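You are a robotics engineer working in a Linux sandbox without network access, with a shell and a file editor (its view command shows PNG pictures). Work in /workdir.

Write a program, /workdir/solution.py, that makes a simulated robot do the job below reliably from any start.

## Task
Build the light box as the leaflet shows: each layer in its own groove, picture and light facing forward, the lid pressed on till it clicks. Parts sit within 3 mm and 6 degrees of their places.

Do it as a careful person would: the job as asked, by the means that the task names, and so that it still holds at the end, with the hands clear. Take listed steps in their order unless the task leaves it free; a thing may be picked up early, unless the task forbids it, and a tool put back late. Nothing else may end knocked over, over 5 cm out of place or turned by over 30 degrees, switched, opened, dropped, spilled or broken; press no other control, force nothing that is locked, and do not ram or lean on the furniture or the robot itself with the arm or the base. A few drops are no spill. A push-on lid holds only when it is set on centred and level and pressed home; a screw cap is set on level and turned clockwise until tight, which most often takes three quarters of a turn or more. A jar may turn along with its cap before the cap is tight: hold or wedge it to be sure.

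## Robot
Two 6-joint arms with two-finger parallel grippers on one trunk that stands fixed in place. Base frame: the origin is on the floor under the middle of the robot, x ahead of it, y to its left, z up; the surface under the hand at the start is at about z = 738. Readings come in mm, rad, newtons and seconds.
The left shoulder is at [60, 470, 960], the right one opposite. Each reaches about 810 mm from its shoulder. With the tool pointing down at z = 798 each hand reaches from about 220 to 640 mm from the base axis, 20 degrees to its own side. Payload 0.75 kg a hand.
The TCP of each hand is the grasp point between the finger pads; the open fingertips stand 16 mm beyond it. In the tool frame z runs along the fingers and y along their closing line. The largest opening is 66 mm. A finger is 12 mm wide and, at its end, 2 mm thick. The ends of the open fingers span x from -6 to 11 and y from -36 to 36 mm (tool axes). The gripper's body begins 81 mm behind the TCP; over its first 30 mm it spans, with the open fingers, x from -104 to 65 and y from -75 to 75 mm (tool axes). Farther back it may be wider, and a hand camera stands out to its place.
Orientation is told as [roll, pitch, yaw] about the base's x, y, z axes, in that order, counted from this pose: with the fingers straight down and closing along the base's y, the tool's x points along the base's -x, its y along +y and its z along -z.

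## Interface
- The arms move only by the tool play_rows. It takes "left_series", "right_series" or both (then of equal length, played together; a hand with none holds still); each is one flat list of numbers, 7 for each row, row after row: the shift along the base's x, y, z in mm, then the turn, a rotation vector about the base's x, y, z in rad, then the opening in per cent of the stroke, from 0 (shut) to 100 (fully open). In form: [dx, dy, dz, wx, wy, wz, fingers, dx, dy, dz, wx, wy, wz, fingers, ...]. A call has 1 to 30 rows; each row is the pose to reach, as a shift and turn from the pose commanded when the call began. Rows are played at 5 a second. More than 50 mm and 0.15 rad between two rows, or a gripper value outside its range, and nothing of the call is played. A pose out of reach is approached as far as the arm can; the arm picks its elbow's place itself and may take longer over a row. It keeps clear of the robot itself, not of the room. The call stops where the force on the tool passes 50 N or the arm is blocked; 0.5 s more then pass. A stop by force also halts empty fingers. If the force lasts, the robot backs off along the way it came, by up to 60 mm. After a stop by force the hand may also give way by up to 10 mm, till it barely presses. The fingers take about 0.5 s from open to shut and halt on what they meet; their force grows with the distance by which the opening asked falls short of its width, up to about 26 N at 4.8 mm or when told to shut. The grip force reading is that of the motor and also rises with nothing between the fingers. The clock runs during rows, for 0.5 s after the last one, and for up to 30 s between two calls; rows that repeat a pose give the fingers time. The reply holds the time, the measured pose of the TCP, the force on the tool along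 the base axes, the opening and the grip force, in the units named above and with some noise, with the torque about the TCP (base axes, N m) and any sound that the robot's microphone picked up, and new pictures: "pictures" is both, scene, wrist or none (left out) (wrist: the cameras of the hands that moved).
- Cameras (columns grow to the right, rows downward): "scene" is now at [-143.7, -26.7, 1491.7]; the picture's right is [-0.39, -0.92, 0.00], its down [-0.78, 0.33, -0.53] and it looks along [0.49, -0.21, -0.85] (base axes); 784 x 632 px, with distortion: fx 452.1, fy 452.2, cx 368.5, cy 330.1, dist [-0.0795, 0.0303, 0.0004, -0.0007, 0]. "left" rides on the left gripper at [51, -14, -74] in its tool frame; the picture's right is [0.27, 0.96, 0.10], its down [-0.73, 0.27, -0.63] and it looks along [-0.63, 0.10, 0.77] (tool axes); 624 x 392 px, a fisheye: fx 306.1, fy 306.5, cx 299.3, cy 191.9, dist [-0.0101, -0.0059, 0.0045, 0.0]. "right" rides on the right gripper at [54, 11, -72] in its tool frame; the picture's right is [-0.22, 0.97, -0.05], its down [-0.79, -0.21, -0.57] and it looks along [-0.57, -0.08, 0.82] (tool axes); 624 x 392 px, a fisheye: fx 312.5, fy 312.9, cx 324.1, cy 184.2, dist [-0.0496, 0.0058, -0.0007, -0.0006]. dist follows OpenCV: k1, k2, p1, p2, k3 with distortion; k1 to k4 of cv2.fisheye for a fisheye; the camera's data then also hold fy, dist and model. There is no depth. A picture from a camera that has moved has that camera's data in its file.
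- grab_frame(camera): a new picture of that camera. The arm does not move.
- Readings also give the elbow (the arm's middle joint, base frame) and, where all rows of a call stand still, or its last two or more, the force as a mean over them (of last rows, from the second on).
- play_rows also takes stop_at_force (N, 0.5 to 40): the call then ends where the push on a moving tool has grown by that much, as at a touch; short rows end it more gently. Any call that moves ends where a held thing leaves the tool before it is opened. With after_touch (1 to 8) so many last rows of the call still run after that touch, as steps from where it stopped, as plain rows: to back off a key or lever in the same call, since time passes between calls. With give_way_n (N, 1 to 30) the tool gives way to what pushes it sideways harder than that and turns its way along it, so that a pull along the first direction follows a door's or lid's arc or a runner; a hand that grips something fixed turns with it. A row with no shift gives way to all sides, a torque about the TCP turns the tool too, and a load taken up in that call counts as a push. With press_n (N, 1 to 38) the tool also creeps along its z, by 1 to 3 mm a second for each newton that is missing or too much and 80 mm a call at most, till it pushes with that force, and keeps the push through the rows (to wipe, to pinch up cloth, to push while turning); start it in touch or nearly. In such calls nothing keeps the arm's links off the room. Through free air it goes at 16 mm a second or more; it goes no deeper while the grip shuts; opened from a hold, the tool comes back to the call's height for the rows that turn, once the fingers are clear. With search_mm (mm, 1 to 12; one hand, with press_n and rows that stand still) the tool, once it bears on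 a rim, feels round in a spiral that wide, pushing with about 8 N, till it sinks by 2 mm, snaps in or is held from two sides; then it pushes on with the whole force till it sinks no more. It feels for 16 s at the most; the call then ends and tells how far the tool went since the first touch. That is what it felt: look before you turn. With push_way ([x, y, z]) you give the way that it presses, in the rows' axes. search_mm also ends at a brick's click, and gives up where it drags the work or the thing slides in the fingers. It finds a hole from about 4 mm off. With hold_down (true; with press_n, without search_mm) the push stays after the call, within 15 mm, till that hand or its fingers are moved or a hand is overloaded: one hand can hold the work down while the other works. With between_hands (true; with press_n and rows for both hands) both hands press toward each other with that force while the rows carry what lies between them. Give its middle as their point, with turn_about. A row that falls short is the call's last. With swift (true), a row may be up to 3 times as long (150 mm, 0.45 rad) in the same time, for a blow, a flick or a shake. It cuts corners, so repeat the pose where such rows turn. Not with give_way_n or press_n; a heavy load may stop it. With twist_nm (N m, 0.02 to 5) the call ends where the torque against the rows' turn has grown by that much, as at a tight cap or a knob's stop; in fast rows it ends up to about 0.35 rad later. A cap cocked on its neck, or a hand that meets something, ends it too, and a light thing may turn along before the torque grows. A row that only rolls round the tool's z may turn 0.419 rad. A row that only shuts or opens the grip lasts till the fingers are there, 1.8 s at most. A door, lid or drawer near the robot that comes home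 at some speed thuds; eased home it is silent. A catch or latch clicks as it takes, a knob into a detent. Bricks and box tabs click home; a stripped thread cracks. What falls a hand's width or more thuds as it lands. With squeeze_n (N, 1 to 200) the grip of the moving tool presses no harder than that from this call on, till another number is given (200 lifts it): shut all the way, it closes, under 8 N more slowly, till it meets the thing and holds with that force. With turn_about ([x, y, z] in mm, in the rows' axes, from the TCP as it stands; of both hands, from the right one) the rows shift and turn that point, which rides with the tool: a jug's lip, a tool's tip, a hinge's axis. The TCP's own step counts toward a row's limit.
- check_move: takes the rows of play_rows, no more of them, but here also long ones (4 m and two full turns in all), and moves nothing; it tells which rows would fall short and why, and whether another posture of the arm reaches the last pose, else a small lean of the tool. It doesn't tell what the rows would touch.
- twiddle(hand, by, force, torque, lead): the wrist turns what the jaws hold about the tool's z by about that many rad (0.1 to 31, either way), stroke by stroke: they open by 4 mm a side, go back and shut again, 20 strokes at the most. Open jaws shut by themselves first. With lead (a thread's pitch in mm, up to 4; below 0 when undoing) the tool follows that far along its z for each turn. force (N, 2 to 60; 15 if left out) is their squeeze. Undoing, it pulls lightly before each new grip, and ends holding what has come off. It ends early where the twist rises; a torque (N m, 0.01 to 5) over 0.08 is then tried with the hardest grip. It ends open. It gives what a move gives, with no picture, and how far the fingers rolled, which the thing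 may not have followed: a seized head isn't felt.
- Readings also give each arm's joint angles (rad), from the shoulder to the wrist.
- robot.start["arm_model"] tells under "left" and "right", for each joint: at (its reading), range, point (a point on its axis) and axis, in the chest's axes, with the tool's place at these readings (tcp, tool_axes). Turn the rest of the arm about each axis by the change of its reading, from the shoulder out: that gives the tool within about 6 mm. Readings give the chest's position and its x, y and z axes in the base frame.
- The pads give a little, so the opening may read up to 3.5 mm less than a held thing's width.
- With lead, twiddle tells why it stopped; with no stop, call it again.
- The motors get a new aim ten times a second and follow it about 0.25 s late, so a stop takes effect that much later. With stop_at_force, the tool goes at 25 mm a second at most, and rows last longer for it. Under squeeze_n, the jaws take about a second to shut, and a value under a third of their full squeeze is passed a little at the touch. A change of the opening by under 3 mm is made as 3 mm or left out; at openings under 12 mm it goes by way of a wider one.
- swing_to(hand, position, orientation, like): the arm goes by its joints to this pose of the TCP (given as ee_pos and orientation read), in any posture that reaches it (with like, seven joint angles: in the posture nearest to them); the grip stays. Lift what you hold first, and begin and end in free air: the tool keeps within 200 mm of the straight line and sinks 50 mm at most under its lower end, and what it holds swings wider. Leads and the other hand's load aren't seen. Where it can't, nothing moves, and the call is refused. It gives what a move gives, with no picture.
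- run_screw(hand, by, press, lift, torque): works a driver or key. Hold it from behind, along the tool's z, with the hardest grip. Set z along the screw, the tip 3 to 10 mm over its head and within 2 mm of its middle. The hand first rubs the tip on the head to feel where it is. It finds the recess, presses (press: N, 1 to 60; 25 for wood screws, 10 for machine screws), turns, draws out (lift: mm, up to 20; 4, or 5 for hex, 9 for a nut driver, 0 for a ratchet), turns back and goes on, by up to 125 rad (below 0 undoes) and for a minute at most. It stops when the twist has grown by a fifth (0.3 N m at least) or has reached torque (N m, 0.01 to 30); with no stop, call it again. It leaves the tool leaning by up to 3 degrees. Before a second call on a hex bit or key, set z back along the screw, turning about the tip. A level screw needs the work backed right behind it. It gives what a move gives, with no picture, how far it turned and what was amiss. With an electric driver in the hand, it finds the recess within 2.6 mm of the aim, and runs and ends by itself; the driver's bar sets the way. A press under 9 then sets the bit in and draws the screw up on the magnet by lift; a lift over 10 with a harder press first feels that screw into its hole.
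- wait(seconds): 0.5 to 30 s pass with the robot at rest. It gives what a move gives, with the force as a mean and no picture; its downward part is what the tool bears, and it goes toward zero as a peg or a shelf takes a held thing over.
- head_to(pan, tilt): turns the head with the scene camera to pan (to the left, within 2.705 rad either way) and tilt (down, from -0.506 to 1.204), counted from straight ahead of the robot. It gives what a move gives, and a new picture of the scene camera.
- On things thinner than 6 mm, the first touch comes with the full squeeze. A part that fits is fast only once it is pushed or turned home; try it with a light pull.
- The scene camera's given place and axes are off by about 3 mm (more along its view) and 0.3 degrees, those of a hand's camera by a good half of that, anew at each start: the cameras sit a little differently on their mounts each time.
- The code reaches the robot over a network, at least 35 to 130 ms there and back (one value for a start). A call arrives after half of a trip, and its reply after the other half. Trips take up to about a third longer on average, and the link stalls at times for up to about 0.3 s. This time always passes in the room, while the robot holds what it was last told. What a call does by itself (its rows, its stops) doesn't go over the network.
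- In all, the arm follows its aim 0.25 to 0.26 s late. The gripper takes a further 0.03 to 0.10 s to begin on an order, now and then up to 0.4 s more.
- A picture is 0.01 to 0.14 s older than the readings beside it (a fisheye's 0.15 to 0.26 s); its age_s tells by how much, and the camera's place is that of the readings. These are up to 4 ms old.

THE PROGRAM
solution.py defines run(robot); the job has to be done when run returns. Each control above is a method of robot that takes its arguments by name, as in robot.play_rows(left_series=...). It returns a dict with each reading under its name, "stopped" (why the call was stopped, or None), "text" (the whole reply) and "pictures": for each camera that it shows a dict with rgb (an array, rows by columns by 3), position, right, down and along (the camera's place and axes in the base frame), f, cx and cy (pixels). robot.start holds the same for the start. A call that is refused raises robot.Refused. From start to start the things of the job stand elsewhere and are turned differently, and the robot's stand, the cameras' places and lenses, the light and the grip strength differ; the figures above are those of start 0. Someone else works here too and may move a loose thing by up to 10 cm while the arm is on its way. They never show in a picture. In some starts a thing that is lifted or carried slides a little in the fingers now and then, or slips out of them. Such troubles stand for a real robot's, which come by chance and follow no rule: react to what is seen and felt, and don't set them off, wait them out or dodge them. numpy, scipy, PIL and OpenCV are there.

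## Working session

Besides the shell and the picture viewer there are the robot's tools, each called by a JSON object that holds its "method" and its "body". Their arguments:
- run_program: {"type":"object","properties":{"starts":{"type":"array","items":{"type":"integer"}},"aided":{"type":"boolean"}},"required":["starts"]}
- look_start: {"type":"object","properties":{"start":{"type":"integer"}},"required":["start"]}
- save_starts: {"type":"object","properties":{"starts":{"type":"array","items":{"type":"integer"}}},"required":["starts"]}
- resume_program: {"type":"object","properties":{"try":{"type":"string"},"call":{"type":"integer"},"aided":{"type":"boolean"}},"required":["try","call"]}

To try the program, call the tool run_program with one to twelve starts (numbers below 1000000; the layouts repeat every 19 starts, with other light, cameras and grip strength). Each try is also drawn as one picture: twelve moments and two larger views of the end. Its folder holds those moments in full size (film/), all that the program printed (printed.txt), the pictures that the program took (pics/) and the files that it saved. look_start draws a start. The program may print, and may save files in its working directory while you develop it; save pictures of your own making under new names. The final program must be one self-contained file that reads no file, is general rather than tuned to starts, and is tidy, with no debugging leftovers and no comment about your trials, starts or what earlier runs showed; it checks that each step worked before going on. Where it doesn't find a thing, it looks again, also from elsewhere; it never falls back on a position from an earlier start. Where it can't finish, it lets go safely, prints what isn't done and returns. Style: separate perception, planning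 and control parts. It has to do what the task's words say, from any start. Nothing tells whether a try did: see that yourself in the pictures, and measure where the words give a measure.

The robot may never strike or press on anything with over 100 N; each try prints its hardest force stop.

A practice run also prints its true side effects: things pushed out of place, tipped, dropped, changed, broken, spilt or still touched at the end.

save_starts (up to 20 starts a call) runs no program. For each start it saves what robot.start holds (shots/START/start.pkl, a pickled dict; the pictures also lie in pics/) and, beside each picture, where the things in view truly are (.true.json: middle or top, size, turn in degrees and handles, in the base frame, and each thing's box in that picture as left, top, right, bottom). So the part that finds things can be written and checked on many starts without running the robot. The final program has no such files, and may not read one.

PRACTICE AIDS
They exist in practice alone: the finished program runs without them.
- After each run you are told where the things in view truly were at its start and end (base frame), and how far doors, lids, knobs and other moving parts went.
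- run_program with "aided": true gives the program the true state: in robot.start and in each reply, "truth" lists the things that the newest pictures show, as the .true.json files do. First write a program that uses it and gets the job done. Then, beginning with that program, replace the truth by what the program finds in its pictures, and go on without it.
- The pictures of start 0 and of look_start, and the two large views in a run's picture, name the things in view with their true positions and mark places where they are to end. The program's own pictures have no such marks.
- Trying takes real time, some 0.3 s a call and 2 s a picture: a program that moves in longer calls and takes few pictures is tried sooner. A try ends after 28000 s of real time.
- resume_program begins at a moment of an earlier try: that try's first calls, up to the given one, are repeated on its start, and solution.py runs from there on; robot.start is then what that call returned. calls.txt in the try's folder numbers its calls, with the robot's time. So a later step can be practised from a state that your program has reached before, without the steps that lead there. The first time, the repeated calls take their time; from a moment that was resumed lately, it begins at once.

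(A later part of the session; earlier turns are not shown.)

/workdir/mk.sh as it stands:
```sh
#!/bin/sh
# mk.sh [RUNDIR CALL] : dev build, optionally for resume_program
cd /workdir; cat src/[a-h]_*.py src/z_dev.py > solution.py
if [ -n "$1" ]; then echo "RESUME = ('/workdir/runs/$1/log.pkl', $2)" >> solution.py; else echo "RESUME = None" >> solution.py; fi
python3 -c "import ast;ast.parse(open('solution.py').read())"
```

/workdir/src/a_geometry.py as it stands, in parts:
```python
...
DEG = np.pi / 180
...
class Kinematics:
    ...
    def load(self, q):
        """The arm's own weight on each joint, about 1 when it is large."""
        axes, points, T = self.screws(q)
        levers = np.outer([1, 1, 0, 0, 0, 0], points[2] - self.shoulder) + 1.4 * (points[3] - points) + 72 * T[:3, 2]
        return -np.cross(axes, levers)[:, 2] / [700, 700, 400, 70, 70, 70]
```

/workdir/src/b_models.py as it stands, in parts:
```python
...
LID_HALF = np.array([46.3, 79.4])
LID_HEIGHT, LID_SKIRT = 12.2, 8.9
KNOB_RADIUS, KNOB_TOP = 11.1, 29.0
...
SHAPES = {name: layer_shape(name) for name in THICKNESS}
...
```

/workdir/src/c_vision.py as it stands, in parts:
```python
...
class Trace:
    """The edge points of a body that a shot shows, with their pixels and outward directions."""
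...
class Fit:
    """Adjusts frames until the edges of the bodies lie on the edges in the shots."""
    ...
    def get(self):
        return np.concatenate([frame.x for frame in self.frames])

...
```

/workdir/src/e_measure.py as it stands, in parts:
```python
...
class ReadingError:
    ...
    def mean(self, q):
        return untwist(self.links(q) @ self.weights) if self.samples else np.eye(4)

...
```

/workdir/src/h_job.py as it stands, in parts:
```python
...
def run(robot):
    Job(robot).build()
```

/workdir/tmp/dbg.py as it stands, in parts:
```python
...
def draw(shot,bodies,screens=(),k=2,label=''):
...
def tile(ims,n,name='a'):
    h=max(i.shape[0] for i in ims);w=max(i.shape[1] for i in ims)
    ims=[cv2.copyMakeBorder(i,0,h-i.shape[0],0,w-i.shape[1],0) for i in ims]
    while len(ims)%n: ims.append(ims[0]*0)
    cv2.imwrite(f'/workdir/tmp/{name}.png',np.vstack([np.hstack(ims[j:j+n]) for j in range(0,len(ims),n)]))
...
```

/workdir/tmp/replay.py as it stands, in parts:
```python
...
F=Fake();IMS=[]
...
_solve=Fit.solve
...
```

{"method": "run_program", "body": {"starts": [20900,20920,20940,20960,20980,21000,21020,21040,21060,21080,21100,21120]}}

```text
start 20900: the program ran to its end; ended at 523 s after 311 calls; force stops 0; side effects: none; picture: runs/019_start20900/film.png
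truly, at the start (base frame, mm): fir tree layer middle [327.0, -45.0, 797.0], turned -104.0 degrees; light panel middle [515.0, -53.0, 797.0], turned 81.0 degrees; stag layer middle [452.0, 41.0, 797.0], turned -105.0 degrees; hill layer middle [435.0, -448.0, 797.0], turned -105.0 degrees; clear pane middle [237.0, -397.0, 797.0], turned -105.0 degrees; night sky layer middle [304.0, -532.0, 797.0], turned -105.0 degrees; light box lid middle [278.0, -233.0, 761.0], turned 84.0 degrees; top plate middle [620.0, 481.0, 760.0], turned -105.0 degrees; hand wheel middle [646.0, 620.0, 774.0], turned 167.0 degrees; light box case middle [408.0, -254.0, 803.0], turned -105.0 degrees; press parts board middle [699.0, 523.0, 756.0], turned -105.0 degrees; black thumb nut middle [730.0, 594.0, 754.0], turned -105.0 degrees; grey project board middle [366.0, -243.0, 751.0], turned -105.0 degrees; pressure block middle [711.0, 394.0, 758.0], turned -63.0 degrees; light box leaflet middle [634.0, -509.0, 875.0], turned -99.0 degrees; foil roll middle [763.0, 444.0, 771.0], turned 165.0 degrees
truly, at the end (base frame, mm): fir tree layer middle [401.0, -253.0, 807.0], turned -104.0 degrees; stag layer middle [390.0, -250.0, 807.0], turned -105.0 degrees; hill layer middle [413.0, -255.0, 807.0], turned -105.0 degrees; clear pane middle [379.0, -247.0, 807.0], turned -105.0 degrees; light box lid middle [408.0, -254.0, 867.0], turned 75.0 degrees; light box leaflet middle [634.0, -509.0, 875.0], turned -99.0 degrees; light box case middle [408.0, -254.0, 803.0], turned -105.0 degrees
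The light box is built.

start 20920: the program ran to its end; ended at 580 s after 348 calls; force stops 0; side effects: none; picture: runs/019_start20920/film.png
truly, at the start (base frame, mm): fir tree layer middle [375.0, 102.0, 803.0], turned -89.0 degrees; light panel middle [564.0, 139.0, 803.0], turned 93.0 degrees; stag layer middle [473.0, 217.0, 803.0], turned -89.0 degrees; hill layer middle [585.0, -257.0, 803.0], turned -89.0 degrees; clear pane middle [383.0, -260.0, 803.0], turned -89.0 degrees; night sky layer middle [482.0, -373.0, 803.0], turned -89.0 degrees; light box lid middle [383.0, -75.0, 767.0], turned 91.0 degrees; top plate middle [517.0, 687.0, 766.0], turned -89.0 degrees; hand wheel middle [505.0, 830.0, 780.0], turned -179.0 degrees; light box case middle [508.0, -77.0, 808.0], turned -89.0 degrees; grey project board middle [465.0, -78.0, 757.0], turned -89.0 degrees; press parts board middle [583.0, 749.0, 761.0], turned -89.0 degrees; pressure block middle [600.0, 674.0, 764.0], turned -63.0 degrees; black thumb nut middle [594.0, 826.0, 760.0], turned -89.0 degrees; foil roll middle [666.0, 689.0, 777.0], turned -179.0 degrees; black thumb nut middle [665.0, 827.0, 760.0], turned -89.0 degrees
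truly, at the end (base frame, mm): fir tree layer middle [501.0, -78.0, 812.0], turned -89.0 degrees; stag layer middle [490.0, -78.0, 812.0], turned -89.0 degrees; hill layer middle [513.0, -78.0, 812.0], turned -89.0 degrees; clear pane middle [478.0, -78.0, 812.0], turned -89.0 degrees; light box lid middle [508.0, -77.0, 872.0], turned 91.0 degrees; top plate middle [517.0, 687.0, 766.0], turned -89.0 degrees; hand wheel middle [505.0, 830.0, 780.0], turned -179.0 degrees; pressure block middle [600.0, 674.0, 764.0], turned -63.0 degrees
The light box is built.

start 20940: the program ran to its end; ended at 575 s after 353 calls; force stops 0; side effects: none; picture: runs/019_start20940/film.png
truly, at the start (base frame, mm): fir tree layer middle [317.0, 219.0, 798.0], turned -78.0 degrees; light panel middle [515.0, 302.0, 798.0], turned 102.0 degrees; stag layer middle [392.0, 355.0, 798.0], turned -78.0 degrees; hill layer middle [601.0, -99.0, 798.0], turned -78.0 degrees; clear pane middle [408.0, -134.0, 798.0], turned -80.0 degrees; night sky layer middle [521.0, -237.0, 798.0], turned -78.0 degrees; light box lid middle [353.0, 49.0, 761.0], turned 112.0 degrees; light box case middle [487.0, 66.0, 804.0], turned -78.0 degrees; grey project board middle [444.0, 57.0, 751.0], turned -78.0 degrees
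truly, at the end (base frame, mm): fir tree layer middle [481.0, 64.0, 808.0], turned -78.0 degrees; stag layer middle [469.0, 62.0, 808.0], turned -78.0 degrees; hill layer middle [492.0, 66.0, 808.0], turned -78.0 degrees; clear pane middle [458.0, 59.0, 808.0], turned -77.0 degrees; light box lid middle [487.0, 66.0, 869.0], turned 102.0 degrees; top plate middle [342.0, 814.0, 760.0], turned -78.0 degrees; pressure block middle [430.0, 768.0, 758.0], turned -71.0 degrees; foil roll middle [491.0, 847.0, 771.0], turned -168.0 degrees; press parts board middle [395.0, 890.0, 756.0], turned -78.0 degrees
The light box is built.

start 20960: the program ran to its end; ended at 582 s after 374 calls; force stops 0; side effects: none; picture: runs/019_start20960/film.png
truly, at the start (base frame, mm): fir tree layer middle [420.0, 3.0, 800.0], turned -96.0 degrees; light panel middle [621.0, 19.0, 800.0], turned 84.0 degrees; stag layer middle [525.0, 104.0, 800.0], turned -96.0 degrees; hill layer middle [581.0, -369.0, 800.0], turned -96.0 degrees; clear pane middle [382.0, -348.0, 800.0], turned -96.0 degrees; night sky layer middle [468.0, -469.0, 800.0], turned -96.0 degrees; light box lid middle [382.0, -189.0, 765.0], turned 91.0 degrees; light box case middle [524.0, -186.0, 805.0], turned -96.0 degrees; grey project board middle [483.0, -181.0, 755.0], turned -96.0 degrees; light box leaflet middle [794.0, -253.0, 867.0], turned -100.0 degrees
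truly, at the end (base frame, mm): fir tree layer middle [517.0, -184.0, 809.0], turned -96.0 degrees; stag layer middle [506.0, -183.0, 809.0], turned -96.0 degrees; hill layer middle [528.0, -186.0, 809.0], turned -96.0 degrees; clear pane middle [494.0, -182.0, 809.0], turned -96.0 degrees; light box lid middle [523.0, -185.0, 867.0], turned 84.0 degrees; top plate middle [626.0, 570.0, 765.0], turned -96.0 degrees
The light box is built.

start 20980: the program ran to its end; ended at 532 s after 320 calls; force stops 0; side effects: none; picture: runs/019_start20980/film.png
truly, at the start (base frame, mm): fir tree layer middle [352.0, 166.0, 794.0], turned -83.0 degrees; light panel middle [534.0, 229.0, 794.0], turned 101.0 degrees; stag layer middle [441.0, 296.0, 794.0], turned -83.0 degrees; hill layer middle [606.0, -182.0, 794.0], turned -83.0 degrees; clear pane middle [398.0, -207.0, 794.0], turned -83.0 degrees; night sky layer middle [511.0, -313.0, 794.0], turned -83.0 degrees; light box lid middle [359.0, 32.0, 757.0], turned -167.0 degrees; light box case middle [508.0, -5.0, 800.0], turned -83.0 degrees; grey project board middle [464.0, -10.0, 746.0], turned -83.0 degrees
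truly, at the end (base frame, mm): fir tree layer middle [501.0, -6.0, 804.0], turned -83.0 degrees; stag layer middle [488.0, -7.0, 804.0], turned -83.0 degrees; hill layer middle [512.0, -5.0, 804.0], turned -83.0 degrees; clear pane middle [477.0, -8.0, 804.0], turned -83.0 degrees; light box lid middle [507.0, -5.0, 866.0], turned 97.0 degrees; top plate middle [407.0, 718.0, 755.0], turned -98.0 degrees; pressure block middle [482.0, 671.0, 753.0], turned -98.0 degrees; foil roll middle [557.0, 698.0, 766.0], turned 172.0 degrees; press parts board middle [482.0, 771.0, 751.0], turned -98.0 degrees
The light box is built.

start 21000: the program ran to its end; ended at 493 s after 322 calls; force stops 0; side effects: none; picture: runs/019_start21000/film.png
truly, at the start (base frame, mm): fir tree layer middle [317.0, 32.0, 792.0], turned -94.0 degrees; light panel middle [533.0, 56.0, 792.0], turned 86.0 degrees; stag layer middle [432.0, 144.0, 792.0], turned -94.0 degrees; hill layer middle [503.0, -363.0, 792.0], turned -94.0 degrees; clear pane middle [285.0, -347.0, 792.0], turned -94.0 degrees; night sky layer middle [385.0, -475.0, 792.0], turned -94.0 degrees; light box lid middle [291.0, -157.0, 755.0], turned 86.0 degrees; light box case middle [436.0, -168.0, 798.0], turned -94.0 degrees; grey project board middle [391.0, -164.0, 744.0], turned -94.0 degrees
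truly, at the end (base frame, mm): fir tree layer middle [429.0, -167.0, 802.0], turned -94.0 degrees; stag layer middle [416.0, -167.0, 802.0], turned -94.0 degrees; hill layer middle [441.0, -168.0, 802.0], turned -94.0 degrees; clear pane middle [405.0, -166.0, 802.0], turned -94.0 degrees; light box lid middle [436.0, -168.0, 865.0], turned 86.0 degrees; top plate middle [514.0, 594.0, 752.0], turned -94.0 degrees; hand wheel middle [515.0, 734.0, 766.0], turned 175.0 degrees; pressure block middle [580.0, 544.0, 750.0], turned -104.0 degrees; press parts board middle [583.0, 649.0, 748.0], turned -94.0 degrees
The light box is built.

start 21020: the program ran to its end; ended at 603 s after 361 calls; force stops 0; side effects: none; picture: runs/019_start21020/film.png
truly, at the start (base frame, mm): fir tree layer middle [351.0, 100.0, 799.0], turned -104.0 degrees; light panel middle [561.0, 89.0, 799.0], turned 77.0 degrees; stag layer middle [474.0, 188.0, 799.0], turned -103.0 degrees; hill layer middle [466.0, -301.0, 799.0], turned -103.0 degrees; clear pane middle [269.0, -254.0, 799.0], turned -103.0 degrees; night sky layer middle [337.0, -388.0, 799.0], turned -103.0 degrees; light box lid middle [312.0, -87.0, 763.0], turned -98.0 degrees; light box case middle [436.0, -107.0, 804.0], turned -103.0 degrees; grey project board middle [394.0, -97.0, 753.0], turned -103.0 degrees; top plate middle [629.0, 629.0, 762.0], turned -103.0 degrees; light box leaflet middle [671.0, -306.0, 869.0], turned -105.0 degrees; hand wheel middle [654.0, 777.0, 777.0], turned 166.0 degrees; press parts board middle [712.0, 675.0, 758.0], turned -103.0 degrees
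truly, at the end (base frame, mm): fir tree layer middle [429.0, -105.0, 808.0], turned -103.0 degrees; stag layer middle [418.0, -102.0, 808.0], turned -103.0 degrees; hill layer middle [440.0, -108.0, 808.0], turned -103.0 degrees; clear pane middle [406.0, -100.0, 808.0], turned -103.0 degrees; light box lid middle [435.0, -107.0, 868.0], turned -103.0 degrees
The light box is built.

start 21040: the program ran to its end; ended at 604 s after 367 calls; force stops 0; side effects: none; picture: runs/019_start21040/film.png
truly, at the start (base frame, mm): fir tree layer middle [368.0, 13.0, 805.0], turned -103.0 degrees; light panel middle [578.0, 3.0, 805.0], turned 77.0 degrees; stag layer middle [494.0, 103.0, 805.0], turned -103.0 degrees; hill layer middle [484.0, -394.0, 805.0], turned -104.0 degrees; clear pane middle [278.0, -345.0, 805.0], turned -103.0 degrees; night sky layer middle [354.0, -483.0, 805.0], turned -103.0 degrees; light box lid middle [325.0, -157.0, 769.0], turned 72.0 degrees; light box case middle [450.0, -197.0, 811.0], turned -103.0 degrees; grey project board middle [407.0, -186.0, 759.0], turned -103.0 degrees; light box leaflet middle [712.0, -383.0, 878.0], turned -97.0 degrees
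truly, at the end (base frame, mm): fir tree layer middle [443.0, -195.0, 815.0], turned -104.0 degrees; stag layer middle [432.0, -191.0, 815.0], turned -103.0 degrees; hill layer middle [454.0, -197.0, 815.0], turned -104.0 degrees; clear pane middle [420.0, -189.0, 815.0], turned -104.0 degrees; light box lid middle [450.0, -196.0, 876.0], turned 77.0 degrees
The light box is built.

start 21060: the program ran to its end; ended at 542 s after 352 calls; force stops 0; side effects: none; picture: runs/019_start21060/film.png
truly, at the start (base frame, mm): fir tree layer middle [392.0, 144.0, 804.0], turned -84.0 degrees; light panel middle [588.0, 202.0, 804.0], turned 96.0 degrees; stag layer middle [479.0, 267.0, 804.0], turned -84.0 degrees; hill layer middle [631.0, -192.0, 804.0], turned -84.0 degrees; clear pane middle [429.0, -213.0, 804.0], turned -84.0 degrees; night sky layer middle [541.0, -316.0, 804.0], turned -84.0 degrees; light box lid middle [412.0, -21.0, 768.0], turned 107.0 degrees; light box case middle [536.0, -22.0, 809.0], turned -84.0 degrees; grey project board middle [493.0, -26.0, 758.0], turned -84.0 degrees
truly, at the end (base frame, mm): fir tree layer middle [529.0, -22.0, 813.0], turned -84.0 degrees; stag layer middle [517.0, -24.0, 813.0], turned -84.0 degrees; hill layer middle [540.0, -21.0, 813.0], turned -84.0 degrees; clear pane middle [506.0, -24.0, 813.0], turned -84.0 degrees; light box lid middle [535.0, -22.0, 872.0], turned 96.0 degrees; top plate middle [476.0, 740.0, 767.0], turned -84.0 degrees; pressure block middle [563.0, 742.0, 765.0], turned -98.0 degrees; hand wheel middle [451.0, 881.0, 781.0], turned -174.0 degrees
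The light box is built.

start 21080: the program ran to its end; ended at 540 s after 336 calls; force stops 0; side effects: none; picture: runs/019_start21080/film.png
truly, at the start (base frame, mm): fir tree layer middle [349.0, 70.0, 794.0], turned -87.0 degrees; light panel middle [552.0, 116.0, 794.0], turned 92.0 degrees; stag layer middle [447.0, 187.0, 794.0], turned -88.0 degrees; hill layer middle [567.0, -281.0, 794.0], turned -88.0 degrees; clear pane middle [367.0, -290.0, 794.0], turned -88.0 degrees; night sky layer middle [469.0, -399.0, 794.0], turned -88.0 degrees; light box lid middle [348.0, -110.0, 759.0], turned 92.0 degrees; light box case middle [485.0, -105.0, 800.0], turned -88.0 degrees; grey project board middle [443.0, -106.0, 749.0], turned -88.0 degrees
truly, at the end (base frame, mm): fir tree layer middle [479.0, -106.0, 804.0], turned -88.0 degrees; stag layer middle [467.0, -105.0, 804.0], turned -88.0 degrees; hill layer middle [490.0, -105.0, 804.0], turned -88.0 degrees; clear pane middle [455.0, -106.0, 804.0], turned -88.0 degrees; light box lid middle [485.0, -105.0, 863.0], turned 92.0 degrees; top plate middle [471.0, 656.0, 758.0], turned -88.0 degrees; hand wheel middle [454.0, 806.0, 774.0], turned -178.0 degrees; pressure block middle [551.0, 650.0, 757.0], turned -83.0 degrees; press parts board middle [539.0, 723.0, 754.0], turned -88.0 degrees
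The light box is built.

start 21100: the program ran to its end; ended at 534 s after 333 calls; force stops 0; side effects: none; picture: runs/019_start21100/film.png
truly, at the start (base frame, mm): fir tree layer middle [351.0, 33.0, 796.0], turned -97.0 degrees; light panel middle [566.0, 45.0, 796.0], turned 83.0 degrees; stag layer middle [467.0, 136.0, 796.0], turned -97.0 degrees; hill layer middle [512.0, -362.0, 796.0], turned -97.0 degrees; clear pane middle [307.0, -335.0, 796.0], turned -97.0 degrees; night sky layer middle [390.0, -464.0, 796.0], turned -97.0 degrees; light box lid middle [347.0, -152.0, 760.0], turned 79.0 degrees; hand wheel middle [584.0, 732.0, 773.0], turned 173.0 degrees; light box case middle [460.0, -168.0, 802.0], turned -97.0 degrees; top plate middle [606.0, 644.0, 755.0], turned -111.0 degrees; grey project board middle [416.0, -162.0, 750.0], turned -97.0 degrees; press parts board middle [650.0, 639.0, 754.0], turned -97.0 degrees; pressure block middle [638.0, 514.0, 757.0], turned -104.0 degrees; light box leaflet middle [723.0, -296.0, 877.0], turned -95.0 degrees; black thumb nut middle [673.0, 715.0, 752.0], turned -97.0 degrees; foil roll middle [726.0, 567.0, 770.0], turned 173.0 degrees
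truly, at the end (base frame, mm): fir tree layer middle [453.0, -167.0, 806.0], turned -97.0 degrees; stag layer middle [441.0, -166.0, 806.0], turned -97.0 degrees; hill layer middle [465.0, -169.0, 806.0], turned -97.0 degrees; clear pane middle [429.0, -164.0, 806.0], turned -97.0 degrees; light box lid middle [460.0, -169.0, 867.0], turned 83.0 degrees; hand wheel middle [584.0, 732.0, 773.0], turned 173.0 degrees; top plate middle [606.0, 644.0, 755.0], turned -111.0 degrees
The light box is built.

start 21120: the program ran to its end; ended at 515 s after 326 calls; force stops 0; side effects: none; picture: runs/019_start21120/film.png
truly, at the start (base frame, mm): fir tree layer middle [335.0, -22.0, 792.0], turned -93.0 degrees; light panel middle [539.0, 4.0, 792.0], turned 87.0 degrees; stag layer middle [441.0, 85.0, 792.0], turned -93.0 degrees; hill layer middle [517.0, -394.0, 792.0], turned -94.0 degrees; clear pane middle [313.0, -382.0, 792.0], turned -93.0 degrees; night sky layer middle [407.0, -502.0, 792.0], turned -93.0 degrees; light box lid middle [296.0, -203.0, 756.0], turned 88.0 degrees; light box case middle [450.0, -210.0, 798.0], turned -93.0 degrees; light box leaflet middle [716.0, -399.0, 864.0], turned -94.0 degrees; grey project board middle [408.0, -207.0, 746.0], turned -93.0 degrees
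truly, at the end (base frame, mm): fir tree layer middle [443.0, -209.0, 801.0], turned -94.0 degrees; stag layer middle [432.0, -209.0, 801.0], turned -94.0 degrees; hill layer middle [454.0, -210.0, 801.0], turned -93.0 degrees; clear pane middle [421.0, -208.0, 801.0], turned -93.0 degrees; light box lid middle [450.0, -209.0, 861.0], turned 87.0 degrees; top plate middle [521.0, 555.0, 754.0], turned -93.0 degrees; hand wheel middle [519.0, 689.0, 767.0], turned 177.0 degrees; pressure block middle [592.0, 553.0, 752.0], turned -56.0 degrees; press parts board middle [586.0, 609.0, 750.0], turned -93.0 degrees
The light box is built.
```

```bash
cd /workdir; for d in runs/018*; do echo $d; grep -i "seated lid\|snap\|pressed" $d/notes.txt | tail -4; done; ls runs/019_start20900; cat shots/0/pics/*scene*.true.json | python3 -c "
import json,sys
d=json.load(sys.stdin)
for t in (d if isinstance(d,list) else d.get('things',d)):
    if 'lid' in str(t) or 'case' in str(t): print(t)"
```

```text
runs/018_start10452
#369 pressed 8 [ 2.5 -3.6 11.9] [483.4  69.5 885.4] 22.0
#370 play_rows heard: snap
#370 pressed 15 [ 4.7 -5.7 17.3] [483.5  69.3 884.4] 22.0
#377 seated lid [ 1.3 ]
runs/018_start11403
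#338 pressed 8 [-3.1 -2.  11.1] [ 525.5 -187.8  884.5] 20.7
#339 play_rows heard: snap
#339 pressed 15 [ 4.2  3.9 17.9] [ 526.  -188.2  883.7] 20.7
#346 seated lid [ 0.8 ]
runs/018_start12363
#369 pressed 8 [ 14.7 -11.5  17.5] [578.8  21.  896.3] 22.2
#370 play_rows heard: snap
#370 pressed 15 [-14.   10.6  12.3] [578.4  21.4 895.1] 22.2
#377 seated lid [ 1.1 ]
runs/018_start1905
#314 pressed 8 [ 1.5  1.3 13.4] [ 434.4 -169.2  880.3] 20.0
#315 play_rows heard: snap
#315 pressed 15 [ 4.   2.7 19.2] [ 434.8 -169.3  879.3] 20.0
#322 seated lid [ 0.3 ]
runs/018_start2857
#349 pressed 15 [ 7.8  4.8 19.7] [ 450.2 -190.9  893.6] 21.5
#350 play_rows heard: snap
#350 pressed 22 [ 2.  -0.2 22.8] [ 449.9 -191.   892.5] 21.5
#357 seated lid [ 1.2 ]
runs/018_start3809
#321 pressed 8 [-11.1 -10.9   8. ] [481.4 -98.6 883.6] 21.2
#322 play_rows heard: snap
#322 pressed 15 [ -7.7 -10.8  13.1] [481.9 -98.4 882.6] 21.1
#329 seated lid [ 0.8 ]
runs/018_start4760
#321 pressed 8 [ 1.9  1.6 10.7] [ 460.2 -168.1  886.1] 21.7
#322 play_rows heard: snap
#322 pressed 15 [ 7.7  7.3 17.9] [ 460.3 -168.1  884.9] 21.7
#329 seated lid [ 0.9 ]
runs/018_start5711
#309 pressed 8 [1.6 0.4 9.6] [ 451.8 -210.   881.1] 21.3
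#310 play_rows heard: snap
#310 pressed 15 [-7.7 -6.2 14.9] [ 452.  -210.4  879.9] 21.3
#317 seated lid [ 0.6 ]
runs/018_start6662
#306 pressed 8 [ 0.3 -0.7 11.5] [ 447.3 -255.3  883.4] 21.5
#307 play_rows heard: snap
#307 pressed 15 [ 4.8  1.2 18.1] [ 447.1 -255.8  882.5] 21.5
#314 seated lid [ 0.9 ]
runs/018_start7615
#341 pressed 15 [ -8.1 -10.   14.2] [ 458.2 -135.   885.9] 21.1
#342 play_rows heard: snap
#342 pressed 22 [-2.5 -4.3 20.8] [ 458.4 -135.2  884.6] 21.1
#349 seated lid [ 1.0 ]
runs/018_start8550
#302 pressed 15 [-1.1 -0.8 16.3] [ 409.4 -250.4  882.8] 21.4
#303 play_rows heard: snap
#303 pressed 22 [-3.  -1.4 21. ] [ 409.5 -250.2  881.7] 21.4
#310 seated lid [ 0.9 ]
runs/018_start9501
#363 pressed 15 [-3.6 -3.9 15.8] [510.  -77.6 893.2] 20.8
#364 play_rows heard: snap
#364 pressed 22 [-4.2 -7.7 17.5] [509.3 -77.5 888.3] 21.4
#371 seated lid [ 1.0 ]
calls.txt
film
film.png
pics
printed.txt
solution.py
{'name': 'light box lid', 'centre': [278.0, -233.0, 761.0], 'size': [159.0, 93.0, 29.0], 'yaw': 84.0, 'tilt': 0, 'foot_top_z': [747.0, 776.0], 'box': [338, 293, 430, 355]}
{'name': 'light box case', 'centre': [408.0, -254.0, 803.0], 'size': [150.0, 84.0, 112.0], 'yaw': -105.0, 'tilt': 0, 'foot_top_z': [747.0, 859.0], 'box': [325, 217, 410, 292]}
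```

View /workdir/runs/019_start21000/film.png

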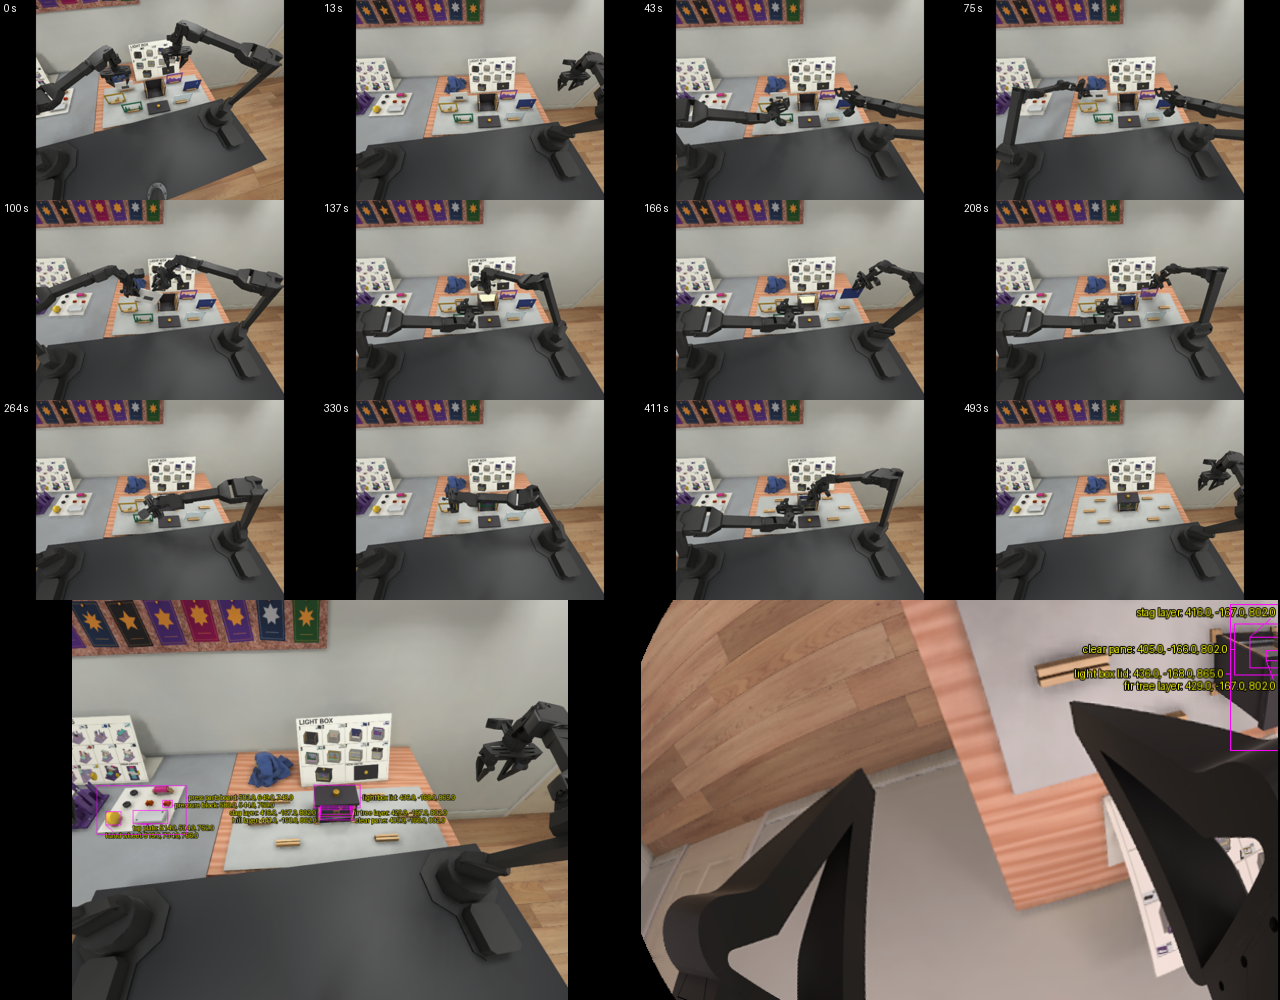

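```bash
cd /workdir && cat tmp/replay.py; cat tmp/dbg.py; ls runs/019_start20900/pics | tail -6; tail -25 runs/019_start20900/calls.txt | cut -c1-200
```

```text
"""replay.py RUN [from to]: re-runs the current code on a logged run, draws fits of calls in [from,to]"""
exec(open('/workdir/tmp/dbg.py').read())
_src=open('/workdir/src/z_dev.py').read().split('_NOTES = []')[0];exec(_src)
RUN=glob.glob('/workdir/runs/'+sys.argv[1])[0];L=pickle.load(open(RUN+'/log.pkl','rb'))
lo,hi=(int(sys.argv[2]),int(sys.argv[3])) if len(sys.argv)>3 else (0,10**6)
class Done(BaseException): pass
class Fake:
    class Refused(Exception): pass
    def __init__(s): s.start=L[0][2];s.i=0
    def __getattr__(s,name):
        def call(**kw):
            if name=='wait' and s.i+1<len(L) and L[s.i+1][0]!='wait': return next(l[2] for l in L[s.i::-1] if 'time' in l[2])
            s.i+=1
            while s.i<len(L) and L[s.i][0]=='wait'!=name: s.i+=1
            if s.i>=len(L) or s.i>hi: raise Done()
            if L[s.i][0]!=name or set(kw)&{'left_series','right_series'}!=set(L[s.i][1])&{'left_series','right_series'}: print('DIVERGED at',s.i,name,L[s.i][0]);raise Done()
            _fix_aim(name,L[s.i][1]);return L[s.i][2]
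        return call
F=Fake();IMS=[]
def DEBUG(*a):
    if F.i<lo: return
    a=[''.join(desc(s) for s in x) if isinstance(x,list) and x and isinstance(x[0],Step) else x for x in a]
    if F.i>=lo: print(f'#{F.i}',*a)
def truth(name):
    for l in L[F.i::-1]:
        for o in l[2].get('truth') or []:
            if o['name']==TN[name]: return o
_solve=Fit.solve
def solve(s,*a,**k):
    t0=time.time();m=_solve(s,*a,**k);who=sys._getframe(1).f_code.co_name
    if F.i>=lo:
        print(f'#{F.i}',who,f'{m.share:.2f} n{m.count:.0f} t{time.time()-t0:.1f}',*[(f.basis@f.x)[:6]/([DEG]*3+[1]*3) for f in s.frames])
        if who!='register' or m.share<.75 or len(sys.argv)>4:
            for sh in s.shots: IMS.append(draw(sh,s.bodies,s.screens,1,f'{F.i} {who} {m.share:.2f}')[-392:,:624] if sh.view.fisheye else draw(sh,s.bodies,s.screens,1)[120:512,80:704])
    return m
Fit.solve=solve
_t=open(RUN+'/solution.py').read().split('\nRESUME = ')
if len(_t)>1: exec(_t[-1].split('\n',1)[1])
if __name__=='__main__':
    try: run(F)
    except Done: pass
    except Exception: print(traceback.format_exc()[-300:])
    if IMS: tile(IMS[-12:],3)
import pickle,json,glob,time,sys
for _f in sorted(glob.glob('/workdir/src/[a-h]_*.py')): exec(compile(open(_f).read(),_f,'exec'))
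np.set_printoptions(precision=2,suppress=True,linewidth=200)
TN={'panel':'light panel','night':'night sky layer','hill':'hill layer','fir':'fir tree layer','stag':'stag layer','pane':'clear pane','lid':'light box lid','case':'light box case'}
def draw(shot,bodies,screens=(),k=2,label=''):
    im=np.clip(shot.view.colour[...,::-1]*170,0,255).astype(np.uint8);im=cv2.resize(im,None,fx=k,fy=k,interpolation=cv2.INTER_CUBIC)
    for b in bodies:
        t=Trace(shot,b,list(bodies)+list(screens))
        if not len(t.px): continue
        o,m=t.peaks(2,2);hit=(ramp(m,.1,.4)*ramp(np.abs(o),1.3,.7)).max(1)
        for p,h in zip(t.px,hit): cv2.circle(im,tuple(np.round(((p+.5)*k-.5)*16).astype(int)),18,(0,255,0) if h>.5 else (0,0,255),-1,cv2.LINE_AA,4)
    cv2.putText(im,label,(10,20),0,.6,(0,255,255),2)
    return im
def tile(ims,n,name='a'):
    h=max(i.shape[0] for i in ims);w=max(i.shape[1] for i in ims)
    ims=[cv2.copyMakeBorder(i,0,h-i.shape[0],0,w-i.shape[1],0) for i in ims]
    while len(ims)%n: ims.append(ims[0]*0)
    cv2.imwrite(f'/workdir/tmp/{name}.png',np.vstack([np.hstack(ims[j:j+n]) for j in range(0,len(ims),n)]))
def shot_truth(i):
    T={}
    for c in ['left','right','scene']:
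        for o in json.load(open(f'/workdir/shots/{i}/pics/000_{c}.true.json'))['things']: T[o['name']]=o
    return T
def tpose(o): return pose(rz((o['yaw']+90)*DEG),[*o['centre'][:2],o['centre'][2]-o['size'][2]/2])
if 'read_pose' not in globals():
  def read_pose(reply, side):
    return pose(Rotation.from_euler("xyz", reply[side + "_orientation"]).as_matrix() @ FINGERS_DOWN, reply[side + "_ee_pos"])
def tw(T): t=twist(T);return np.r_[t[:3]/DEG,t[3:]]
337_right.json
337_right.png
345_left.json
345_left.png
346_right.json
346_right.png
287 491.6 s wait
288 491.7 s grab_frame
289 491.8 s grab_frame
290 493.5 s play_rows
291 494.6 s wait
292 494.7 s grab_frame
293 494.8 s grab_frame
294 496.5 s play_rows
295 496.6 s grab_frame
296 497.7 s wait
297 497.8 s grab_frame
298 499.6 s play_rows
299 501.3 s play_rows
300 502.5 s play_rows
301 503.9 s play_rows
302 505.1 s play_rows
303 506.3 s play_rows
304 507.4 s wait
305 507.5 s grab_frame
306 507.7 s grab_frame
307 513.9 s play_rows
308 516.7 s play_rows
309 517.8 s wait
310 521.9 s play_rows
311 523.0 s wait
```

```bash
cd /workdir && cat > tmp/lidz.py <<'EOF'
import sys
sys.argv=['x','018_start6662','311','320']
__name__='x'
exec(open('/workdir/tmp/replay.py').read())
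OUT=[]
def solve2(s,*a,**k):
    m=_solve(s,*a,**k);who=sys._getframe(1).f_code.co_name
    if F.i>=lo and who=='inspect' and len(OUT)<4:
        print(m,[(f.basis@f.x)[:6]/([DEG]*3+[1]*3) for f in s.frames])
        case=[b for b in s.screens if b.shape is SHAPES['case']]
        for sh in s.shots:
            t=Trace(sh,s.bodies[0],s.screens);c=((t.px.mean(0)+(0,25))*4).astype(int)
            for bodies in ([],s.bodies+case):
                im=draw(sh,bodies,s.screens,4);OUT.append(im[max(0,c[1]-280):c[1]+280,max(0,c[0]-400):c[0]+400])
    return m
Fit.solve=solve2
try: run(F)
except Done: pass
tile(OUT,2)
EOF
OMP_NUM_THREADS=1 python3 tmp/lidz.py
```

```text
Match(share=np.float64(0.8230711774507482), count=np.float64(191.20376599490206)) [array([ 0.1,  0.2,  0. ,  0.4, -0.4,  0.9])]
Match(share=np.float64(0.3725682847272397), count=np.float64(185.7846822206708)) [array([ 0.2,  0.1,  0.1,  0.2, -0.2,  2.9])]
#314 seated lid [ 0.9 ]
The light box is built.
```

View /workdir/tmp/a.png

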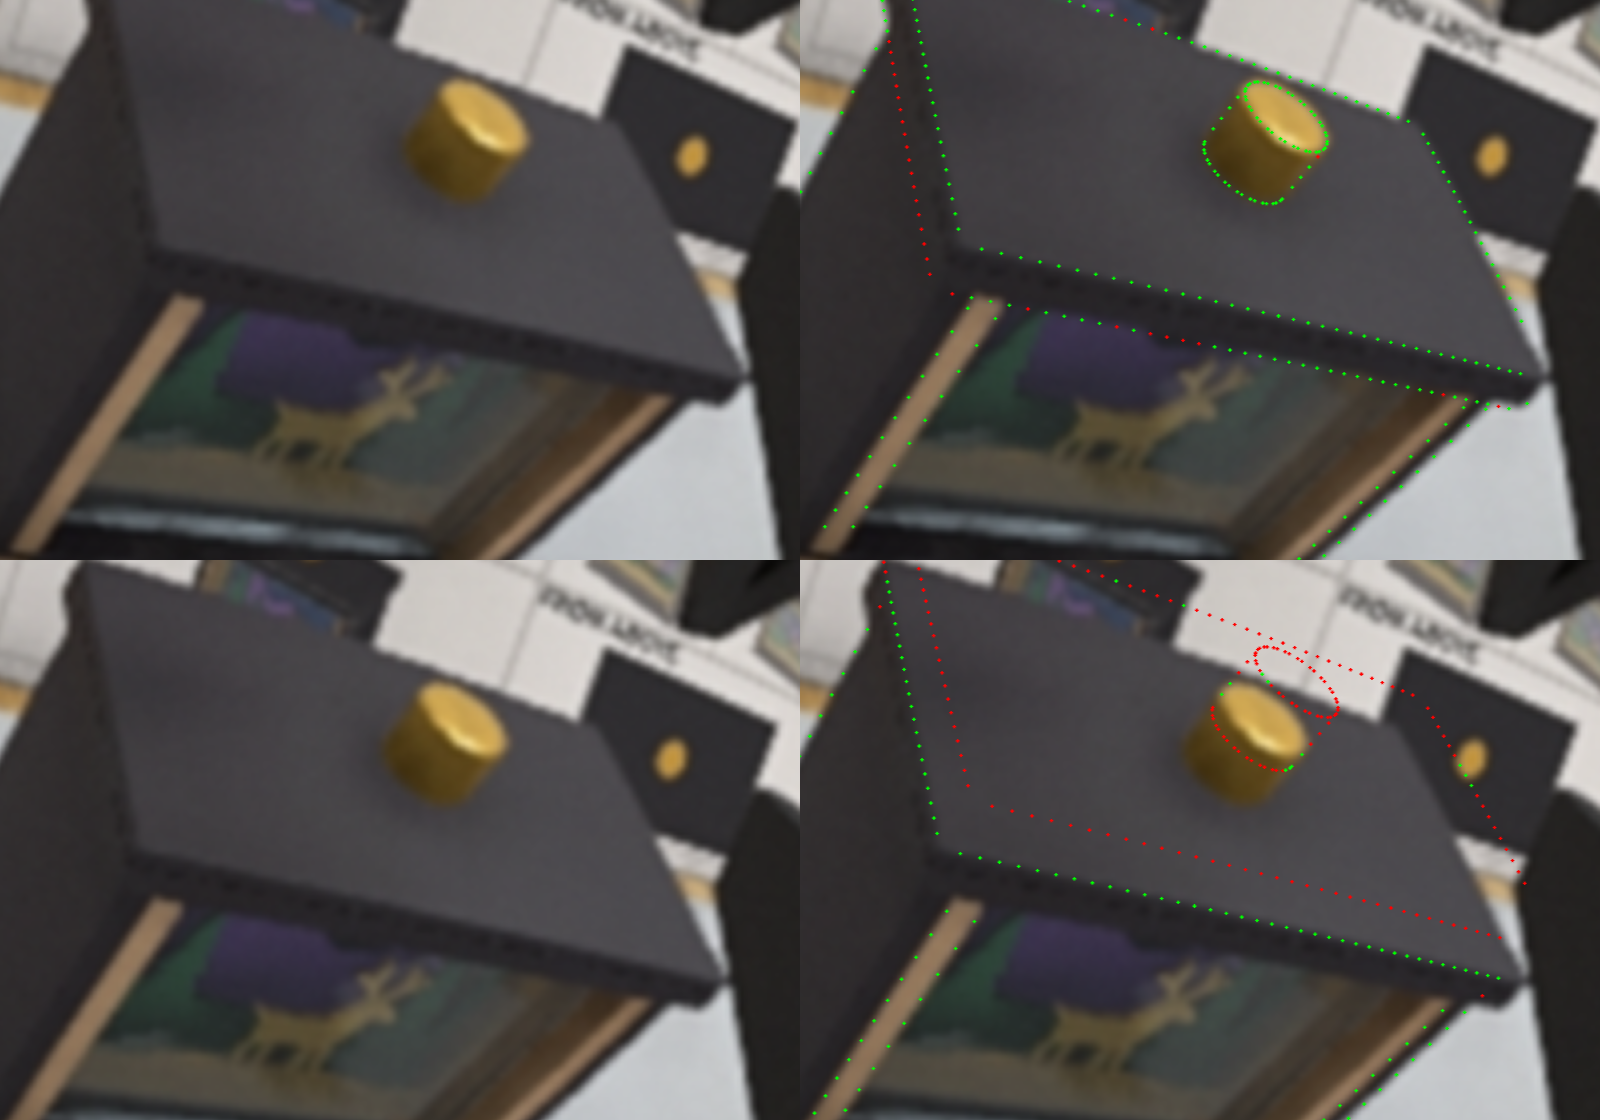

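```bash
cd /workdir && cat > solution.py <<'EOF'
def run(robot):
    side = 'right' if robot.start['right_grip_width'] < 40 else 'left'
    def show(tag, r):
        t = [(o['name'], o['centre'], o.get('foot_top_z'), o.get('tilt')) for o in r.get('truth') or [] if 'lid' in o['name'] or 'case' in o['name']]
        print(tag, r.get(side + '_ee_pos'), r.get(side + '_wrist_force'), r.get(side + '_grip_width'), r.get('heard'), t)
    show('start', robot.start)
    for k in range(6):
        r = robot.play_rows(**{side + '_series': [0, 0, -5, 0, 0, 0, 0] * 3}, pictures='both')
        show('down', r)
    for k in range(8):
        r = robot.play_rows(**{side + '_series': [0, 0, 10, 0, 0, 0, 0] * 3}, pictures='both')
        show('up', r)
EOF
```

```text
(no output)
```

{"method": "resume_program", "body": {"try": "019_start20900", "call": 299, "aided": true}}

```text
start 20900: the program ran to its end; ended at 518 s after 14 calls; force stops 1, the hardest at 59 N; side effects: lb lid is still touched; picture: runs/020_start20900/film.png
truly, at the start (base frame, mm): fir tree layer middle [327.0, -45.0, 797.0], turned -104.0 degrees; light panel middle [515.0, -53.0, 797.0], turned 81.0 degrees; stag layer middle [452.0, 41.0, 797.0], turned -105.0 degrees; hill layer middle [435.0, -448.0, 797.0], turned -105.0 degrees; clear pane middle [237.0, -397.0, 797.0], turned -105.0 degrees; night sky layer middle [304.0, -532.0, 797.0], turned -105.0 degrees; light box lid middle [278.0, -233.0, 761.0], turned 84.0 degrees; top plate middle [620.0, 481.0, 760.0], turned -105.0 degrees; hand wheel middle [646.0, 620.0, 774.0], turned 167.0 degrees; light box case middle [408.0, -254.0, 803.0], turned -105.0 degrees; press parts board middle [699.0, 523.0, 756.0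], turned -105.0 degrees; black thumb nut middle [730.0, 594.0, 754.0], turned -105.0 degrees; grey project board middle [366.0, -243.0, 751.0], turned -105.0 degrees; pressure block middle [711.0, 394.0, 758.0], turned -63.0 degrees; light box leaflet middle [634.0, -509.0, 875.0], turned -99.0 degrees; foil roll middle [763.0, 444.0, 771.0], turned 165.0 degrees
truly, at the end (base frame, mm): fir tree layer middle [402.0, -251.0, 865.0], turned -104.0 degrees; light panel middle [437.0, -259.0, 864.0], turned -104.0 degrees; stag layer middle [391.0, -249.0, 865.0], turned -104.0 degrees; hill layer middle [413.0, -254.0, 865.0], turned -104.0 degrees; clear pane middle [380.0, -246.0, 865.0], turned -104.0 degrees; light box lid middle [409.0, -253.0, 924.0], turned 76.0 degrees; light box case middle [408.0, -253.0, 861.0], turned -104.0 degrees; grey project board middle [366.0, -243.0, 751.0], turned -105.0 degrees; light box leaflet middle [634.0, -509.0, 875.0], turned -99.0 degrees; blue t-shirt middle [752.0, -44.0, 770.0], its own corners (two of the hem, then the upper outer ends) [[674.0, -29.0, 740.0], [746.0, -38.0, 740.0], [775.0, -151.0, 740.0], [718.0, 44.0, 740.0]], the middle of its top edge [827.0, -86.0, 743.0], 21% lying open
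.0, 3.9, 24.4] 21.3 None [('light box lid', [408.0, -254.0, 867.0], [852.0, 881.0], 0), ('light box case', [408.0, -254.0, 803.0], [747.0, 859.0], 0)]
down [409.4, -253.1, 880.0] [0.3, 2.6, 34.4] 21.3 None [('light box lid', [408.0, -254.0, 867.0], [852.0, 881.0], 0), ('light box case', [408.0, -254.0, 803.0], [747.0, 859.0], 0)]
down [409.8, -253.0, 879.8] [-0.3, 3.4, 42.1] 21.3 None [('light box lid', [408.0, -254.0, 866.0], [852.0, 881.0], 0), ('light box case', [408.0, -254.0, 803.0], [747.0, 859.0], 0)]
down [410.3, -252.7, 879.7] [-1.4, 2.4, 49.1] 21.3 None [('light box lid', [408.0, -254.0, 866.0], [852.0, 881.0], 0), ('light box case', [408.0, -254.0, 803.0], [747.0, 859.0], 0)]
down [409.9, -252.6, 880.2] [-0.4, 1.1, 4.8] 21.3 None [('light box lid', [409.0, -254.0, 867.0], [852.0, 881.0], 0), ('light box case', [408.0, -254.0, 803.0], [747.0, 859.0], 0)]
down [409.8, -252.6, 880.2] [1.7, 4.1, 10.7] 21.3 None [('light box lid', [409.0, -254.0, 867.0], [852.0, 881.0], 0), ('light box case', [408.0, -254.0, 803.0], [747.0, 859.0], 0)]
up [409.0, -253.2, 880.3] [-7.4, -4.9, -7.1] 21.3 None [('light box lid', [408.0, -254.0, 867.0], [852.0, 881.0], 0), ('light box case', [408.0, -254.0, 803.0], [747.0, 859.0], 0)]
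up [408.0, -254.0, 884.0] [-1.8, -1.3, -9.9] 21.3 None [('light box lid', [407.0, -255.0, 870.0], [855.0, 885.0], 1), ('light box case', [407.0, -254.0, 807.0], [750.0, 863.0], 1)]
up [406.4, -254.8, 888.1] [0.3, 0.3, -12.2] 21.3 None [('light box lid', [405.0, -256.0, 874.0], [859.0, 890.0], 1), ('light box case', [405.0, -255.0, 811.0], [754.0, 867.0], 1)]
up [406.4, -255.0, 896.5] [1.5, 0.8, -13.1] 21.3 None [('light box lid', [405.0, -256.0, 883.0], [867.0, 898.0], 1), ('light box case', [405.0, -255.0, 819.0], [762.0, 876.0], 1)]
up [406.8, -254.8, 906.8] [1.2, 0.8, -12.6] 21.3 None [('light box lid', [405.0, -256.0, 893.0], [878.0, 908.0], 1), ('light box case', [405.0, -255.0, 829.0], [773.0, 886.0], 1)]
up [407.5, -254.1, 915.1] [2.4, 2.4, -13.0] 21.3 None [('light box lid', [406.0, -255.0, 901.0], [886.0, 916.0], 1), ('light box case', [406.0, -254.0, 838.0], [781.0, 894.0], 1)]
up [409.1, -252.9, 926.2] [1.9, 0.7, -12.2] 21.3 None [('light box lid', [408.0, -254.0, 912.0], [897.0, 928.0], 1), ('light box case', [407.0, -253.0, 849.0], [792.0, 906.0], 1)]
up [409.8, -252.6, 938.4] [1.0, 0.6, -11.9] 21.3 None [('light box lid', [409.0, -253.0, 924.0], [909.0, 940.0], 1), ('light box case', [408.0, -253.0, 861.0], [804.0, 918.0], 1)]
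```

```bash
cd /workdir && cp old/final_019.py solution.py
```

```text
(no output)
```

```bash
cd /workdir && grep -c head_to runs/019*/calls.txt | tr '\n' ' '; sed -i 's/LID_HEIGHT, LID_SKIRT = 12.2, 8.9/LID_HEIGHT, LID_SKIRT = 12.2, 7.5/' src/b_models.py && ./mk.sh && cat tmp/audit.py
```

```text
runs/019_start20900/calls.txt:1 runs/019_start20920/calls.txt:1 runs/019_start20940/calls.txt:1 runs/019_start20960/calls.txt:2 runs/019_start20980/calls.txt:1 runs/019_start21000/calls.txt:1 runs/019_start21020/calls.txt:1 runs/019_start21040/calls.txt:1 runs/019_start21060/calls.txt:1 runs/019_start21080/calls.txt:1 runs/019_start21100/calls.txt:1 runs/019_start21120/calls.txt:1 """audit.py RUNGLOB: troubles, board moves, seated offsets"""
import sys,glob,pickle,re,numpy as np
for rn in sorted(glob.glob('/workdir/runs/'+sys.argv[1])):
    N=open(rn+'/notes.txt').read().split('\n');out=[]
    for l in N:
        if re.search(r'TROUBLE|no way|\d stopped|left the tool|thud|out of reach|blocked|50 N|leaflet|tamp',l): out.append(re.sub(' +',' ',l.replace('play_rows ',''))[:120])
    z=[l.split('[')[-1].strip(' ]').split()[-1] for l in N if ' seated ' in l]
    miss=sum(' miss ' in l for l in N);pr=[l.split()[2] for l in N if ' pressed ' in l];sn=[l.split()[0] for l in N if 'snap' in l]
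    L=pickle.load(open(rn+'/log.pkl','rb'));last=None;mv=[]
    for i,l in enumerate(L):
        if l[0] not in('grab_frame','start'): continue
        for o in l[2].get('truth') or []:
            if o['name']=='light box case':
                c=np.array(o['centre'])
                if last is not None and np.linalg.norm(c-last)>2.3: mv.append(f'{li}-{i}:{np.round(c-last).astype(int).tolist()}')
                last=c;li=i
    print(rn.split('start')[1],'z',*z,'miss',miss,'press',*pr,'snap',*sn,'moved',*mv)
    for o in out[:int(sys.argv[2]) if len(sys.argv)>2 else 6]: print('    ',o)
```

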